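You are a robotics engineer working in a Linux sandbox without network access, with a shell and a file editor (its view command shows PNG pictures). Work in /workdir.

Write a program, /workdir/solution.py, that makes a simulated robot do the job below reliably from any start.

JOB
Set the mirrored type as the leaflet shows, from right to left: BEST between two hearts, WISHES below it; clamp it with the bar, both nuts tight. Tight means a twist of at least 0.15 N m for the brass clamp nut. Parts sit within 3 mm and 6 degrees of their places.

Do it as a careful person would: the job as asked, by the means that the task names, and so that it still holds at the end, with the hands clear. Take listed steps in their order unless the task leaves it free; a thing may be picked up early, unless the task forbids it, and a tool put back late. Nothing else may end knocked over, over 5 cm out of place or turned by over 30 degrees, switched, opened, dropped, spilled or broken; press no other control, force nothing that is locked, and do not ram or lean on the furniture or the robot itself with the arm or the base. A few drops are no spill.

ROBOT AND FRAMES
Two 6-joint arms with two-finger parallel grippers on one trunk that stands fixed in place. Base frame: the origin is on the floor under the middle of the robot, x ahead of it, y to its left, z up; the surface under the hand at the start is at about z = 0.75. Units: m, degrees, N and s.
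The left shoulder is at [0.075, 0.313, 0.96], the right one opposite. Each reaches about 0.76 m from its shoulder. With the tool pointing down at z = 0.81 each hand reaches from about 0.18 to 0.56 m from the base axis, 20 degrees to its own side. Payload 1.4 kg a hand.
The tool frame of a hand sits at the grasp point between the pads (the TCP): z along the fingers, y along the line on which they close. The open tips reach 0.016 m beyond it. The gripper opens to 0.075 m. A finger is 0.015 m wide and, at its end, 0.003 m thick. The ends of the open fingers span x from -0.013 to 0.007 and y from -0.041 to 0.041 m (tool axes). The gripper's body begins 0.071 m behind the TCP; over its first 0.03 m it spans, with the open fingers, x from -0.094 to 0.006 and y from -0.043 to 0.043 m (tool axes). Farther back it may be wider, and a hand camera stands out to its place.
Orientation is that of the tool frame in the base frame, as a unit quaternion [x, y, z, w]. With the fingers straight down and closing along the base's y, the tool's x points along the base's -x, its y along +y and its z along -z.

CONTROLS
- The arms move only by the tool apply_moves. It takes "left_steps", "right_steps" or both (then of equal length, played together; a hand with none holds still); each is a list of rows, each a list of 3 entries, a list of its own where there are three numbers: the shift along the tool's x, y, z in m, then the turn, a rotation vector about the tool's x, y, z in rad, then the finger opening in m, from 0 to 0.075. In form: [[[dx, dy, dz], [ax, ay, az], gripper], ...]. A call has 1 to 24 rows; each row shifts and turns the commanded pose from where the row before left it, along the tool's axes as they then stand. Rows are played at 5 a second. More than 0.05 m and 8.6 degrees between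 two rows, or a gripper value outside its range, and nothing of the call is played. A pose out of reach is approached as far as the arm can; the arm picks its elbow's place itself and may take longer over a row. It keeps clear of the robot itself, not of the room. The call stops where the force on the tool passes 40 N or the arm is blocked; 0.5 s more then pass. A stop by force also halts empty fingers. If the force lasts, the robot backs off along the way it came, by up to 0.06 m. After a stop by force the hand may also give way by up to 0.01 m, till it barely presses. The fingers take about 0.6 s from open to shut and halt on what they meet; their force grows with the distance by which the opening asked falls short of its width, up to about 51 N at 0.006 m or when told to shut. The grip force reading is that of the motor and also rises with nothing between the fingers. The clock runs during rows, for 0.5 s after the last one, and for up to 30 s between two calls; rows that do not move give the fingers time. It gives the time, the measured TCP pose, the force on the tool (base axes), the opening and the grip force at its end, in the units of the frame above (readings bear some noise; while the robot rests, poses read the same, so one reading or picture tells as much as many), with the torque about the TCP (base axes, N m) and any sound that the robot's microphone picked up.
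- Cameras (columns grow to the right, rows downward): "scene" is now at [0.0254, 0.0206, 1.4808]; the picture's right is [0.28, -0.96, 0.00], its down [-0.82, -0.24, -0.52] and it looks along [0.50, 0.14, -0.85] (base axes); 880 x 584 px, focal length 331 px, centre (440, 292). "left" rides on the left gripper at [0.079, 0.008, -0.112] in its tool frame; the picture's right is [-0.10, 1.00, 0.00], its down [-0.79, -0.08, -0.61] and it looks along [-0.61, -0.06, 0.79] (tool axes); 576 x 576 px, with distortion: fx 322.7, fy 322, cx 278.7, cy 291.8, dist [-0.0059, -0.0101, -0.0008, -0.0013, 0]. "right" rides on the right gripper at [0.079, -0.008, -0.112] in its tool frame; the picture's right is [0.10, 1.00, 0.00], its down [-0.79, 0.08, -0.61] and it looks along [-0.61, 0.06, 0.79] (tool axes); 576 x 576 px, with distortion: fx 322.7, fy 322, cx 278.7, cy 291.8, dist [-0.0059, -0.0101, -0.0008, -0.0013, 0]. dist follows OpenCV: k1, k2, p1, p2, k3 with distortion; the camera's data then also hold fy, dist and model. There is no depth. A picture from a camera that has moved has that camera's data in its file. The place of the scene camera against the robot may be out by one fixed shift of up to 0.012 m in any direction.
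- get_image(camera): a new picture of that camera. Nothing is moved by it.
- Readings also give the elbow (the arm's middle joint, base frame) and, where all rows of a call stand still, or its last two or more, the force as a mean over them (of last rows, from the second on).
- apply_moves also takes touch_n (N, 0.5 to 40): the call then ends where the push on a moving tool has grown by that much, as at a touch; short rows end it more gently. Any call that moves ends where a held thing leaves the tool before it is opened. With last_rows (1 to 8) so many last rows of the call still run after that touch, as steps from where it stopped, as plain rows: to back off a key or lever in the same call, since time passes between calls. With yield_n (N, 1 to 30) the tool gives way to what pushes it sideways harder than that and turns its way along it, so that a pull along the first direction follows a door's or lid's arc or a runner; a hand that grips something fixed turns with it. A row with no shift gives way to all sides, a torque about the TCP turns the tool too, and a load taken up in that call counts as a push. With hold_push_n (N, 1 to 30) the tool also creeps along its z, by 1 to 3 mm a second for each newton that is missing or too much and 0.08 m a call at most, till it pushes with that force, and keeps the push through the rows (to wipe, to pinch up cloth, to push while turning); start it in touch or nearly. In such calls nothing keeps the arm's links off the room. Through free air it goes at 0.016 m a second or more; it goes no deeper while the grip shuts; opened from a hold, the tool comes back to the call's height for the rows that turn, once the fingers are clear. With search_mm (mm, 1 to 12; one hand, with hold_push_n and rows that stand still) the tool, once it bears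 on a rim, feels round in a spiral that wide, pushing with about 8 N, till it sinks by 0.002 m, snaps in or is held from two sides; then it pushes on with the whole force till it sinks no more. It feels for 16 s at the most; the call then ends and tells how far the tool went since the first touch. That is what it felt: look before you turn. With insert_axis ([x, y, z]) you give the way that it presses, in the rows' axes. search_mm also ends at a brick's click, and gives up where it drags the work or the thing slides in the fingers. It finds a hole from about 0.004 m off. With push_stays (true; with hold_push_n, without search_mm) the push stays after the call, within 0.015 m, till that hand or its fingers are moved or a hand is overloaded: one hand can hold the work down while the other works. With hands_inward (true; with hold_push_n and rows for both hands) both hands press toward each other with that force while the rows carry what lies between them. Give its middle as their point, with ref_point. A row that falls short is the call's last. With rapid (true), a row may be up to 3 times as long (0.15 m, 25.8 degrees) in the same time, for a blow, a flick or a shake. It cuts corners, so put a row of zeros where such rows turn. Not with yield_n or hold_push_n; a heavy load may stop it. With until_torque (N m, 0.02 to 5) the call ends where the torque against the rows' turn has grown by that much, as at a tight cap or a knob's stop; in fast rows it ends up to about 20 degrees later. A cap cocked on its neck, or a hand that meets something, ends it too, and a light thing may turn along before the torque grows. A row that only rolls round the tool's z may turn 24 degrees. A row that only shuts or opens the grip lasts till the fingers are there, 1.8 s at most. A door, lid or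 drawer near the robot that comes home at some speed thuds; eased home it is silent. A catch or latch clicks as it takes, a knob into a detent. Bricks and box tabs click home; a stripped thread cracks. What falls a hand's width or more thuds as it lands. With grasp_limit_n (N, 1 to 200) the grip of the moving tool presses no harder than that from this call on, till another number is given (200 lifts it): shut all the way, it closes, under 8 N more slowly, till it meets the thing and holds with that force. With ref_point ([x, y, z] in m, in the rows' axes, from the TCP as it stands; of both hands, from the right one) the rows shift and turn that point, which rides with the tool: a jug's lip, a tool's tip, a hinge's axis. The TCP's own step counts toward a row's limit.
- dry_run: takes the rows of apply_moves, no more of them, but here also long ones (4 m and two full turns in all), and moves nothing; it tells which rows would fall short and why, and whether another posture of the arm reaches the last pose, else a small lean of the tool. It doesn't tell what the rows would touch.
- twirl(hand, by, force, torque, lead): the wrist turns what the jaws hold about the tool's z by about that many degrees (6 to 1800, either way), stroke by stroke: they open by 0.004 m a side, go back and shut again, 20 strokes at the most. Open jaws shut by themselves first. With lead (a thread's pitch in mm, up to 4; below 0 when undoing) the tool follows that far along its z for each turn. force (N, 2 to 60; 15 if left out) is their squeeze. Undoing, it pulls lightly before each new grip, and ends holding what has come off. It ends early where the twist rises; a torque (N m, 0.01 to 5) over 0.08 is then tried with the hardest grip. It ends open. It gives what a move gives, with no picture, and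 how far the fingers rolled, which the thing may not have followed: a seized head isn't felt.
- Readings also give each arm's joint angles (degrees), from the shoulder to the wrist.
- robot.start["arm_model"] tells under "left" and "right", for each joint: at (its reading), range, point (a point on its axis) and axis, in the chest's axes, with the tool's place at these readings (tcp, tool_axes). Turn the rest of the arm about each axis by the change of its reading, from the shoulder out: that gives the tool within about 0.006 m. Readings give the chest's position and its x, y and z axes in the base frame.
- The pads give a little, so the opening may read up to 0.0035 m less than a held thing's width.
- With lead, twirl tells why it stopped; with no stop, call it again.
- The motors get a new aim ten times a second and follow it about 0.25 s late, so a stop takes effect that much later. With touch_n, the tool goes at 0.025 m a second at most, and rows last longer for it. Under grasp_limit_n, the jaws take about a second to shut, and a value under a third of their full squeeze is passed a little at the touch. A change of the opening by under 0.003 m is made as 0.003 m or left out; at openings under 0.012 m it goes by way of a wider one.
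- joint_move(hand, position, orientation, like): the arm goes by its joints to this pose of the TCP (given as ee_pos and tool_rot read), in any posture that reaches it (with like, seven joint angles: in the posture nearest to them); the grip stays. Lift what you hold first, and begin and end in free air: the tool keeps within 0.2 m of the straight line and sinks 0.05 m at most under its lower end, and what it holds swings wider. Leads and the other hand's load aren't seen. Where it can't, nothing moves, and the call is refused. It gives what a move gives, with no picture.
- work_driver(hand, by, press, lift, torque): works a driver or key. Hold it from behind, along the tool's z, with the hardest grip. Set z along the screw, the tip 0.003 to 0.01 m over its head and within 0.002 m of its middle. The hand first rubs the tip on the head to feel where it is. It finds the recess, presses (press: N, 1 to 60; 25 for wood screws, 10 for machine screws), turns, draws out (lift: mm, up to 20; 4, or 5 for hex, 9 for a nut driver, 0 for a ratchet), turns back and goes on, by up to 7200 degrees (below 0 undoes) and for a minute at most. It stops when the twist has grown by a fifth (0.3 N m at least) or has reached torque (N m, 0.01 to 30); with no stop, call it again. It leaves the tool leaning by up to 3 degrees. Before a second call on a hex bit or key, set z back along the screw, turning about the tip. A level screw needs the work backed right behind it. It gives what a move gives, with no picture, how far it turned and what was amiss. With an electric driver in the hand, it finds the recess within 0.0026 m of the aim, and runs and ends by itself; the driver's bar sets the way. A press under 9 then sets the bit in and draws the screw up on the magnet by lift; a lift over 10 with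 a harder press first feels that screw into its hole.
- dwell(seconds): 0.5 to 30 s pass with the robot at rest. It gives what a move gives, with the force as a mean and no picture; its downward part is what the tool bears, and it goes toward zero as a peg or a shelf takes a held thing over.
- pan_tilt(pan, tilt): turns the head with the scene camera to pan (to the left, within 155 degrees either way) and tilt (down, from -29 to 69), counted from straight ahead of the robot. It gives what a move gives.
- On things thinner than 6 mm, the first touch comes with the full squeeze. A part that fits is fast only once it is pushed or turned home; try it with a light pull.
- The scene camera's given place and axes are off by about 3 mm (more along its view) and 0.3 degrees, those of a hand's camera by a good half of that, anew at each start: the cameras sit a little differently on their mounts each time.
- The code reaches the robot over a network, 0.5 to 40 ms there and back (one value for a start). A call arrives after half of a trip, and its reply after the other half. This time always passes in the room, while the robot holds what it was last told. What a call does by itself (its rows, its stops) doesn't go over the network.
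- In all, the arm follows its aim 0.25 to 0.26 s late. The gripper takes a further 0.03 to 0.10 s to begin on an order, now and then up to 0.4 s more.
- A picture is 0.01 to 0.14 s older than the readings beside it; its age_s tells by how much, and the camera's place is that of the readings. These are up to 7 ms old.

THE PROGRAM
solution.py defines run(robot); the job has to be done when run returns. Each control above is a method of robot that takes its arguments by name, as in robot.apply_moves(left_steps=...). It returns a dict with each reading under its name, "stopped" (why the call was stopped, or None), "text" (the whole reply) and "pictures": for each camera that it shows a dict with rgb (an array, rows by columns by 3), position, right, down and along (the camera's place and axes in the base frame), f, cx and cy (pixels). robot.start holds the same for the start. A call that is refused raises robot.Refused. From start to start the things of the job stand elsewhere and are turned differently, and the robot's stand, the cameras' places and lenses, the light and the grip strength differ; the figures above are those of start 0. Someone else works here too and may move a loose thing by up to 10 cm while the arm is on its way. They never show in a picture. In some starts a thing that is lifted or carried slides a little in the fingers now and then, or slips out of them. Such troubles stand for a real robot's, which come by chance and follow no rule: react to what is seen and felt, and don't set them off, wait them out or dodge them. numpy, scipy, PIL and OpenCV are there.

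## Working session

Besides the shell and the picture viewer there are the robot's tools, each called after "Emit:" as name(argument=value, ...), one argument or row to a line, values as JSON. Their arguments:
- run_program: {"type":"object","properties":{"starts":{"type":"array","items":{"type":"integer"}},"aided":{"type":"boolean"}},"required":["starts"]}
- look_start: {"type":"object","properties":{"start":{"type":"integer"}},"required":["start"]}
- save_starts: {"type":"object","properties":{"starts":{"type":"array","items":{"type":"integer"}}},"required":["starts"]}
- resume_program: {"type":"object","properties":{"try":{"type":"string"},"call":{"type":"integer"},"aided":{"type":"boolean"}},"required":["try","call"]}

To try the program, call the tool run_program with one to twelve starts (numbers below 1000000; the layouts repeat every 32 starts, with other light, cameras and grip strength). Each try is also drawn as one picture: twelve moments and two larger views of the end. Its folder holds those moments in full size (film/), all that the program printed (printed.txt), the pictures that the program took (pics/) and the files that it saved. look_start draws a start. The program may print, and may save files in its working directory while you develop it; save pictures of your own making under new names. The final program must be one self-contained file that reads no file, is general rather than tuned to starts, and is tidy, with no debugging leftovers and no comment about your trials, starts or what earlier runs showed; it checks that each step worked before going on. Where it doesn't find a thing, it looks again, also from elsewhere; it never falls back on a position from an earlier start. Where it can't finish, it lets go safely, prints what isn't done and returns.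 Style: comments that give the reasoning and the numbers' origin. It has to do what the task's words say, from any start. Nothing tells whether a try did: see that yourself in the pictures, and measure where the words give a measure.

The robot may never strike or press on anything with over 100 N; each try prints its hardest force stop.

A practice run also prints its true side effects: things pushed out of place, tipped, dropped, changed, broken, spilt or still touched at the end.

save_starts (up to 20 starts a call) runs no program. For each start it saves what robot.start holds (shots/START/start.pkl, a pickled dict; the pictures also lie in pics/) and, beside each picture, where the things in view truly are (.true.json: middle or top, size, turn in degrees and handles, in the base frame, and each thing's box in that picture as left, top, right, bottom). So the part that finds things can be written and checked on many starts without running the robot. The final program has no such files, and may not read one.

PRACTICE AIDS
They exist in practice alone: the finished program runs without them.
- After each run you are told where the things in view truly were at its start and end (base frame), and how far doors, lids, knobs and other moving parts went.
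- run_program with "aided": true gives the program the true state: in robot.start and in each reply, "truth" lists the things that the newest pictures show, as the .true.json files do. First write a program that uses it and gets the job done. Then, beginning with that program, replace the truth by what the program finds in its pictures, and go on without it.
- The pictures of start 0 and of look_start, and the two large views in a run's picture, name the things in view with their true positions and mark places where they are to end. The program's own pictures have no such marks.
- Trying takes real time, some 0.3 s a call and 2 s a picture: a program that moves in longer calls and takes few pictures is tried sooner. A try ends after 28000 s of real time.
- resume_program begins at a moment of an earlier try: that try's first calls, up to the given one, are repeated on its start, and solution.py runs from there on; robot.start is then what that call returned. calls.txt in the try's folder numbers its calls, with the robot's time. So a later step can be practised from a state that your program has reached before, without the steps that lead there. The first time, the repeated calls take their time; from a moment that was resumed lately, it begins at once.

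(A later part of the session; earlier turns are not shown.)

```bash
cd /workdir; ls; wc -l src/*.py
```

```text
dev
dev.txt
pics
runs
shots
solution.py
src
start0
   143 src/a_geometry.py
    73 src/b_shapes.py
   228 src/c_vision.py
    39 src/d_chase.py
   174 src/e_parts.py
    58 src/f_world.py
   268 src/g_hand.py
    57 src/h_setup.py
    41 src/i_survey.py
   295 src/j_find.py
   176 src/k_plan.py
   169 src/l_handle.py
   204 src/m_type.py
   118 src/n_bar.py
   192 src/o_nuts.py
   328 src/y_job.py
    15 src/z_run.py
  2578 total
```

```bash
cd /workdir; cat src/n_bar.py; cat src/y_job.py src/z_run.py
```

```text
# ---------------------------------------------------------------- the bar
# It is held near one end. That end's hole goes over its stud first, whose tapered tip finds it from
# 1.7 mm off. As the bar is then levelled, the rows of type lead the other hole to its stud.

STUD_HEIGHT = (STUD_TOP_Z - CHASE_Z) / MM
NEAR_HOLE = np.array([0, STUD_Y / MM - BAR_GRIP, -4]) * MM
BAR_SEAT = 2                                           # mm; its underside lies on the blocks' feet


def spot_bar(view, world):
    """Where the head's camera may show the bar, a dark red strip: the pixels of its two ends."""
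    outline = rectangle(11 * MM, 120 * MM, 0)
    edges = np.concatenate([edge_points(outline, kind, 10 * MM) for kind in (DARKER, REDDER)])
    guesses = [world.chase @ pose(about(EZ, yaw), [x, y, 0]) for x in (-0.14, -0.02, 0.1) for y in np.arange(-0.24, 0.25, 0.12)
               for yaw in range(0, 180, 3)]
    T = search_picture(view, guesses, 26, lambda eye: edges)[0]
    return view.project(apply(T, [[0, 0.12, 0], [0, -0.12, 0]]))


def bar_between(a, b):
    along = unit(a - b)
    across = unit(np.cross(along, EZ))
    return pose(np.stack([across, along, np.cross(across, along)], 1), (a + b) / 2 + along * BAR_GRIP * MM)


def fit_bar(views, world, starts):
    """The bar that fits these close views best, with its support as its merit."""
    views = [view.without([one for part in world.parts for one in part.boxes if one[0][2, 3] > starts[0][2, 3]]) for view in views]
    for view in views:
        trace(view)
    bars = [Bar(T) for T in starts]
    for bar in bars:
        bar.pose = fit_pose(views, bar.edges, bar.pose, loose(8, 4), (10, 7, 5, 3, 2))[0]
    bar = max(bars, key=lambda bar: support(bar, views))
    bar.pose = slid(views, bar.pose, 40)
    bar.merit = refine(bar, views)
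    # If it lies level, its height is known better from what it lies on: the rests, the board or the desk.
    ends = apply(bar.pose, [[0, 0, 0], OTHER_END[:3, 3]])
    for z in (CHASE_Z, BOARD_Z + 4 * MM, DESK_Z + 4 * MM):
        if np.abs(ends[:, 2] - z).max() < 4 * MM:
            bar.pose = bar_between(*(ends * [1, 1, 0] + z * EZ))
            bar.merit = refine(bar, views, loose((3, 3, 0.1), (0.05, 0.05, 2)))
    return bar


def over_studs(side, height, tilt=0.0, aside=(0, 0), twist=0.0):
    """The bar's pose in the chase's frame: the nearer hole so many mm over the chase's top and beside
    the stud on this side, and the far end raised by tilt degrees."""
    R = about(EZ, twist + 90 * (1 - side)) @ about(EX, -tilt)
    return pose(R, np.array([aside[0], side * STUD_Y / MM + aside[1], height]) * MM - R @ NEAR_HOLE)


def laying_costs(hands, world, bar):
    """Of each grip for laying the bar. Fingers that come tipped don't always turn it square, and its
    hole then binds on the stud, so it had better be put down nearer and taken again."""
    seats = [world.chase @ over_studs(side, BAR_SEAT + 1) for side in (1, -1)]
    costs = np.min([grip_costs(hands, world, bar, T, 6 * MM) for T in seats], 0)
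    costs += 1.5 * obliqueness(hands[0], seats[0] @ GRIPS[Bar].tools) ** 2
    return np.repeat(costs[..., ::len(Bar.tips)], len(Bar.tips), -1) + 0.3 * np.abs(np.tile(Bar.tips, len(Bar.depths)))


def next_aim(missed):
    """Where to come down next, in mm beside a stud, after missing it at these places: the likeliest
    spot, as the pictures give the aim only to about 2 mm."""
    places = square(7, 0.5)

    def finds(at):
        return np.exp(-((places - at) ** 2).sum(-1) / 1.7 ** 2)

    chance = np.exp(-0.5 * ((places / 2.0) ** 2).sum(1)) * np.prod([1 - 0.85 * finds(at) for at in missed], 0)
    return places[np.argmax(finds(places[:, None]) @ chance)]


def lay_bar(hand, world):
    bar = hand.part
    side = min((1, -1), key=lambda s: strain(hand, (world.chase @ over_studs(s, BAR_SEAT) @ hand.grip)[None])[0])

    def tool(*where):
        return world.seen @ over_studs(side, *where) @ hand.grip

    def pressing(push, *where):
        return hand.bearing(tool(*where), apply(world.seen @ over_studs(side, *where), NEAR_HOLE), -push * EZ)

    def hole():
        return apply(inv(world.seen) @ hand.pose @ inv(hand.grip), NEAR_HOLE) / MM - [0, side * STUD_Y / MM, 0]

    def note_(tag):
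        rel = inv(world.seen) @ hand.pose @ inv(hand.grip)
        dbg('   ' + tag, (apply(rel, NEAR_HOLE) - [0, side * STUD_Y, 0]) * 1000, (apply(rel @ OTHER_END, NEAR_HOLE) + [0, side * STUD_Y, 0]) * 1000, np.degrees(rotvec(over_studs(side, 0)[:3, :3].T @ rel[:3, :3])), hand.opening, truth(hand, 'bar'))

    hand.travel(tool(STUD_HEIGHT + 22, 8), world)
    missed = []
    for _ in range(12):
        aside = next_aim(missed)
        for height in (15, 9):
            hand.steer(tool(STUD_HEIGHT + height, 8, aside))
        view = hand.look()
        dbg('   held', check_held(hand, view, world))
        see_chase(view, world, hand)
        hand.steer(tool(STUD_HEIGHT + 3, 8, aside))
        note_('hover')
        hand.play([pressing(push, height, 8, aside) for push, height in ((0, 22), (0, 20), (0.5, 18), (1, 17), (2, 16), (2, 16))])
        note_('land')
        feel_range(hand, max(0.0, hole()[2] - STUD_HEIGHT - 0.5))
        missed.append(hole()[:2])
        if hole()[2] < STUD_HEIGHT - 1.5:
            hand.play([pressing(2, height, tilt) for height, tilt in ((14, 7), (12, 6), (10, 5), (8, 4), (6, 3), (4, 2), (2, 1), (2, 0), (2, 0))])
            note_('level')
            hand.play([pressing(4, 2, tilt, (0, 0), twist) for tilt, twist in ((-1, 1.5), (-1, -1.5), (-1, 0), (0, 0), (0, 0))])
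            note_('press')
            if hole()[2] < STUD_HEIGHT / 2 + 2:      # what is left, it falls once it is let go
                break
        hand.go(hand.biased(tool(STUD_HEIGHT + 22, 8)), shift=0.01)
    else:
        raise Failure("the bar didn't go over its stud")
    bar.pose, bar.home = world.chase @ over_studs(side, BAR_SEAT), True
    world.parts.append(bar)
    let_go(hand, hand.width, 6 * MM)
# ---------------------------------------------------------------- the job

class Missing(Failure):
    """A part hasn't turned up in any search."""


def anywhere(part):
    """The costs of going home for a part that only has to get out of the way."""
    return np.zeros((len(HANDS),) + GRIPS[type(part)].costs.shape)


class Job:
    def __init__(self, robot):
        self.robot, self.world = robot, None
        self.hands = [Hand(robot, name) for name in HANDS]
        self.busy = None
        self.unsure = False                   # whether something has gone wrong since the studs were seen
        self.searches = 0                     # of the whole desk
        self.tried = collections.Counter()    # how often a hand has taken a block to a pocket

    def use(self, hand):
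        """Only one arm is over the desk's middle at a time."""
        for other in self.hands:
            if other is not hand:
                other.park(self.world)
        if hand is not None and hand is not self.busy:
            hand.reply = max((one.reply for one in self.hands), key=lambda reply: reply["clock"])
            hand.resync()
        self.busy = hand

    def prepare(self):
        for hand in self.hands:
            hand.play(hand.swing(hand.q, hand.joints(hand.parking)[0]))
            hand.parked = True
        self.world = World(find_chase(self.robot))
        for hand in self.hands:
            self.use(hand)
            calibrate(hand, self.world)

    def look_at(self, spots, most):
        """Views of these spots, each taken with the arm on its side."""
        views, middle = [], self.world.chase[1, 3] / 2
        self.world.unseen = placed(self.world.chase, [box((-250, -420, -50), (190, 420, 22))])
        try:
            for hand in sorted(self.hands, key=lambda h: h.parked):
                own = spots[(spots[:, 1] - middle) * hand.side >= 0]
                if len(own) > 0.2 * len(spots):
                    self.use(hand)
                    hand.tag = 'survey'
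                    views += look_over(hand, self.world, own, most=most)
        finally:
            self.world.unseen = []
        return views

    def search(self, spots, most=12):
        views = self.look_at(spots, most)
        for part in self.world.parts:
            if isinstance(part, Block) and not part.home:
                reread(part, views, self.world)
        found = discover(views, self.world, spots)
        dbg('   found', [(p.name, '%.2f' % p.merit, ((inv(self.world.chase) @ p.pose)[:2, 3] * 1000).round().astype(int).tolist()) for p in found])
        return found

    def search_desk(self):
        """The first search leaves out the chase, and each one the leaflet."""
        spots = desk_grid(self.world.chase, (-0.23, 0.16), (-0.39, 0.39))
        x, y, _ = apply(inv(self.world.chase), spots).T
        self.searches += 1
        self.search(spots[((x < 0.11) | (y < 0.17)) & ((np.abs(x) > 0.06) | (np.abs(y) > 0.13) | (self.searches > 1))])

    def search_near(self, point):
        """Someone may have moved a thing by 10 cm, and a dropped one rolls about as far."""
        x, y, _ = apply(inv(self.world.chase), point)
        self.search(desk_grid(self.world.chase, (max(x - 0.12, -0.24), min(x + 0.12, 0.17)), (y - 0.12, y + 0.12)), most=5)

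    def loose(self, kind, glyph=None):
        """The parts that may be the wanted one: unread blocks are stood up till the letter shows.
        Where there is none, or only a doubtful one, the desk is searched again."""
        while True:
            parts = [part for part in self.world.parts if isinstance(part, kind) and not part.home]
            sure = [part for part in parts if part.merit > 0.45]
            for some in (sure, parts)[:1 + (self.searches > 3)]:
                wanted = [part for part in some if part.glyph == glyph] or [part for part in some if part.glyph is None]
                if wanted:
                    return wanted
            if self.searches > 5:
                raise Missing(f"no {glyph or kind.__name__.lower()} was found")
            self.search_desk()

    def search_bar(self):
        """The head's camera shows roughly where it is, and a hand's camera how it lies."""
        for pan, tilt in HEAD_AIMS:
            self.use(None)
            self.robot.pan_tilt(pan=pan, tilt=tilt)
            overview = View(self.robot.get_image(camera="scene")["pictures"]["scene"])
            ends = spot_bar(overview, self.world)
            # Each end may lie on the desk, on the board, on the rests or on the type.
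            options = [[overview.on_plane(end, CHASE_Z + z * MM) for z in (0, -17, -8, 28)] for end in ends]
            bar = fit_bar(self.look_at(np.linspace(options[0][0], options[1][0], 9), 4), self.world,
                          [bar_between(a, b) for a, b in itertools.product(*options)])
            dbg('   bar %.2f' % bar.merit, (inv(self.world.chase) @ bar.pose)[:3, 3] * 1000, bar.pose[:3, 1], bar.pose[:3, 2])
            if bar.merit > 0.5:
                self.world.parts.append(bar)
                return bar
        raise Failure("the bar was not found")

    def recover(self, failure):
        """Frees the busy hand and finds out where the part in question is now."""
        hand, lost, where, self.unsure = self.busy, None, None, True
        over_chase = hand is not None and self.world.floor(hand.pose[:3, 3]) > BOARD_Z
        if isinstance(failure, Lost):
            lost, where = failure.part, failure.part.pose[:3, 3]
            self.world.parts.remove(lost)
            self.world.doubts.append(lost.pose)
        if hand is not None:
            if hand.part is not None and not hand.holding:
                lost, where, hand.part = hand.part, hand.pose[:3, 3], None
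            if hand.part is None and hand.gap == 0:
                hand.play([max(hand.opening, 0.02) + SLACK])
            if hand.pose[2, 3] < CHASE_Z + 0.06:
                hand.go(lifted(hand.aim, HOVER), shift=0.015)
            if hand.part is not None:
                put_down(set_aside(hand, self.world), self.world)
        if over_chase:      # blocks may have been pushed out of their pockets, or something may lie there
            self.proofread()
            self.search(apply(self.world.chase, POCKETS), 4)
        if lost is not None and not isinstance(lost, Bar):
            self.search_near(where)

    def attempt(self, step, moves, failures=8):
        """Repeats a step till it reports that it is done, or has had so many moves or failures."""
        for _ in range(moves):
            try:
                if step():
                    return
            except Changed as changed:
                dbg('   changed:', changed)
            except Failure as failure:
                failures -= 1
                if failures < 0 or isinstance(failure, Missing):
                    raise
                for _ in range(3):
                    dbg('   FAIL:', failure)
                    try:
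                        self.recover(failure)
                        break
                    except Failure as again:
                        failure = again
        raise Failure("it took too many moves")

    def bring(self, parts, homing, direct=True):
        """Makes the best next move with one of these parts. Returns the hand if it now holds the part
        ready to go home, or None after a stopover."""
        moves = [(plan(self.hands, self.world, part, homing(part), direct), part) for part in parts]
        move, part = min(moves, key=lambda m: m[0].cost + 10 * max(0.0, 0.65 - m[1].merit))
        if not np.isfinite(move.cost):
            raise Lost(part, "is out of reach")
        C = self.world.chase
        dbg('##', part.name, move.hand.name, 'cost %.2f' % move.cost, 'at', ((inv(C) @ part.pose)[:3, 3] * 1000).round(), 'up', part.pose[2, :3], 'z', (part.pose @ move.approach)[2, :3], 'w %.1f' % (move.width * 1000), 'home' if move.stopover is None else ('stop', ((inv(C) @ move.stopover)[:2, 3] * 1000).round(), move.release[2, :3]), 't=%d' % max(h.reply['clock'] for h in self.hands))
        self.use(move.hand)
        move.hand.tag = 'take'
        take(move, self.world, part)
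        dbg('   took %.2f' % part.merit, (inv(move.hand.grip) @ move.grip)[:3, 3] * 1000, '%.1f' % angle(move.hand.grip, move.grip), move.hand.opening)
        if move.stopover is None:
            return move.hand
        move.hand.tag = 'put'
        put_down(move, self.world)
        dbg('   put', part.name, '%.2f' % part.merit, (part.pose - move.stopover)[:3, 3] * 1000, '%.1f' % angle(part.pose, move.stopover))
        return None

    # ---- the steps; each call makes one move and tells whether the step is done

    def fetch(self):
        """Parts behind the board can't be reached past the set type, so they come to the front first."""
        later = copy.copy(self.world)
        later.behind = later.behind + [one for k in range(12) for one in placed(later.chase @ seat(k), Block.shape)]
        for part in self.world.parts:
            wanted = not isinstance(part, Bar) and part.glyph in TEXT + [None] and part.merit > 0.6
            if wanted and apply(inv(later.chase), part.pose[:3, 3])[0] > CHASE_HALF[0]:
                now, then = (grip_costs(self.hands, world, part, part.pose).min() for world in (self.world, later))
                if np.isfinite(now) and then > now + 0.3:
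                    self.bring([part], anywhere, direct=False)
                    return False
        return True

    def clear(self):
        """Takes off the chase what has fallen onto it or has left its pocket."""
        for part in self.world.parts:
            place = apply(inv(self.world.chase), part.pose[:3, 3])
            if not part.home and not isinstance(part, Bar) and (np.abs(place[:2]) < CHASE_HALF).all():
                self.bring([part], anywhere, direct=False)
                return False
        return True

    def fill(self):
        """Sets the first block that is missing; in the end all are looked over once more."""
        if not self.clear():
            return False
        empty = [k for k in range(12) if k not in self.world.type]
        if not empty:
            return self.proofread()
        k = empty[0]
        tried = np.array([1.5 * self.tried[hand, k] for hand in self.hands]).reshape(-1, 1, 1, 1)
        hand = self.bring(self.loose(Block, TEXT[k]), lambda part: setting_costs(self.hands, self.world, part, k) + tried)
        if hand is not None:
            hand.tag = 'set%d' % k
            self.tried[hand, k] += 1
            set_block(hand, self.world, k)
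            hand.tag = 'proof'
            hand.travel(shifted(hand.aim, 0.015 * EZ - 0.11 * EX), self.world)
            misses = type_misses(aligned([hand.look()], self.world, hand), self.world)
            dbg('   SET', k, truth_of(hand, self.world.chase, k))
            if k not in misses or max(misses.values()) > LETTER_PLAY:
                self.proofread()
            checkpoint(self, 'fill%d' % k)
        return False

    def proofread(self):
        """Looks at the type from several sides, and tells whether all of it sits in its pockets.
        A block that doesn't is loose again."""
        world = self.world
        views = aligned(self.look_at(apply(world.chase, POCKETS)[list(world.type)], 4), world, self.busy) if world.type else []
        doubtful = [world.type[k] for k, miss in type_misses(views, world).items() if miss > LETTER_PLAY]
        for block in doubtful:
            block.home = False
        for block in doubtful:
            block.merit = find_displaced(views, world, block)
            home = world.seen @ seat(block.pocket)
            dbg('   displaced', block.name, block.pocket, '%.2f' % block.merit, (inv(home) @ block.pose)[:3, 3] * 1000, np.degrees(rotvec((inv(home) @ block.pose)[:3, :3])))
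        gone = [block for block in doubtful if block.merit <= 0.5]
        world.parts = [part for part in world.parts if part not in gone]
        if gone:
            self.search_near(np.mean([block.pose[:3, 3] for block in gone], 0))
        return all(block.home for block in doubtful)

    def clamp(self):
        bar = next((part for part in self.world.parts if isinstance(part, Bar)), None) or self.search_bar()
        if bar.home:
            return self.check_bar(bar)
        costs = []
        for _ in range(2):
            bar.pose = bar.pose @ OTHER_END
            costs.append((grip_costs(self.hands, self.world, bar, bar.pose) + laying_costs(self.hands, self.world, bar)).min())
        bar.pose = bar.pose @ OTHER_END if costs[0] < costs[1] else bar.pose
        hand = self.bring([bar], lambda part: laying_costs(self.hands, self.world, part))
        if hand is not None:
            hand.tag = 'bar'
            lay_bar(hand, self.world)
        return False

    def check_bar(self, bar):
        """An end that has stayed on its stud's tip lies 19 mm too high."""
        self.world.parts.remove(bar)
        views = self.look_at(apply(self.world.chase, [[0, y * STUD_Y, 0] for y in (-1, -0.8, 0.8, 1)]), 2)
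        starts = [self.world.chase @ over_studs(side, BAR_SEAT, tilt) for side, tilt in ((1, 0), (1, 5), (-1, 5))]
        seen = fit_bar(views, self.world, starts)
        ends = apply(inv(self.world.chase) @ seen.pose, [NEAR_HOLE, apply(OTHER_END, NEAR_HOLE)]) / MM
        dbg('   bar check %.2f' % seen.merit, ends.ravel(), truth(self.busy, 'bar'))
        if seen.merit > 0.4 and ends[:, 2].max() < BAR_SEAT + 8 and np.abs(np.abs(ends[:, :2]) - [0, STUD_Y / MM]).max() < 5:
            self.world.parts.append(bar)
            return True
        if seen.merit > 0.5:
            self.world.parts.append(seen)
        return False

    def nut_on(self, side):
        """The nut on this stud, if any. A nut that has left the fingers may well sit on its thread."""
        stud = self.world.chase @ on_stud(side, NUT_CAUGHT)
        near = [part for part in self.world.parts if isinstance(part, Nut) and distance(part.pose, stud) < 0.03]
        known = next((nut for nut in near if nut.home), None)
        if known is not None or not self.unsure:
            return known
        views = aligned(self.look_at(apply(stud, ring(15, 1, 6)[:, :3]), 3), self.world, self.busy)
        if not views:
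            raise Failure("the stud couldn't be seen")
        nut = see_nut(views, self.world, side)
        if nut is not None:
            self.world.parts = [part for part in self.world.parts if part not in near] + [nut]
        return nut

    def screw(self, side, tight):
        """One nut alone would lever the bar up on the other side, so the first is only run down at first."""
        nut = self.nut_on(side)
        if nut is not None and not nut.home:
            self.bring([nut], anywhere, direct=False)
            return False
        self.unsure = False
        if nut is None:
            hand = self.bring(self.loose(Nut), lambda part: starting_costs(self.hands, self.world, part, side))
            if hand is not None:
                hand.tag = 'nut'
                start_nut(hand, self.world, side)
            return False
        if nut.twist < TIGHT:
            hand, grip, length = choose_strokes(self.hands, self.world, nut)
            dbg('## turn', side, hand.name, length, grip[:3, 2], grip[:3, 3] * 1000, 't=%d' % max(h.reply['clock'] for h in self.hands))
            self.use(hand)
            hand.tag = 'turn'
            nut.height = max(nut.height, NUT_SEAT - 1)
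            turn_nut(hand, self.world, nut, grip, length, NUT_SEAT + (-3 if tight else 0.4))
        if nut.twist < 0.8 * TIGHT and (tight or nut.height > NUT_SEAT + 0.5):
            raise Lost(nut, "doesn't get tight")
        nut.twists = ()      # the other nut may yet take its load off
        return True

    # ---- the job's parts

    def survey(self):
        self.search_bar()
        self.search_desk()
        self.attempt(self.fetch, 14)

    def set_type(self):
        self.attempt(self.fill, 90, 25)

    def lay_bar(self):
        self.attempt(self.clamp, 20)

    def tighten(self):
        for side, tight in ((-1, False), (1, True), (-1, True)):
            self.attempt(lambda: self.screw(side, tight), 35, 10)

    def finish(self):
        """Puts down what is still held and takes both hands out of the way."""
        if self.world is not None:
            if self.busy is not None and (self.busy.part is not None or self.busy.gap == 0):
                self.recover(None)
            self.use(None)
def run(robot):
    job = Job(robot)
    steps = [("finding the chase", job.prepare), ("finding the parts", job.survey), ("setting the type", job.set_type),
             ("laying the bar", job.lay_bar), ("tightening the nuts", job.tighten)]
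    try:
        while steps:
            steps[0][1]()
            steps.pop(0)
        print("The type is set and clamped, and both nuts are tight.")
    except (Failure, robot.Refused) as failure:
        print(f"Not done: {', '.join(name for name, _ in steps)} ({failure}).")
    try:
        job.finish()
    except (Failure, robot.Refused) as failure:
        print(f"Not done: clearing the hands ({failure}).")
```

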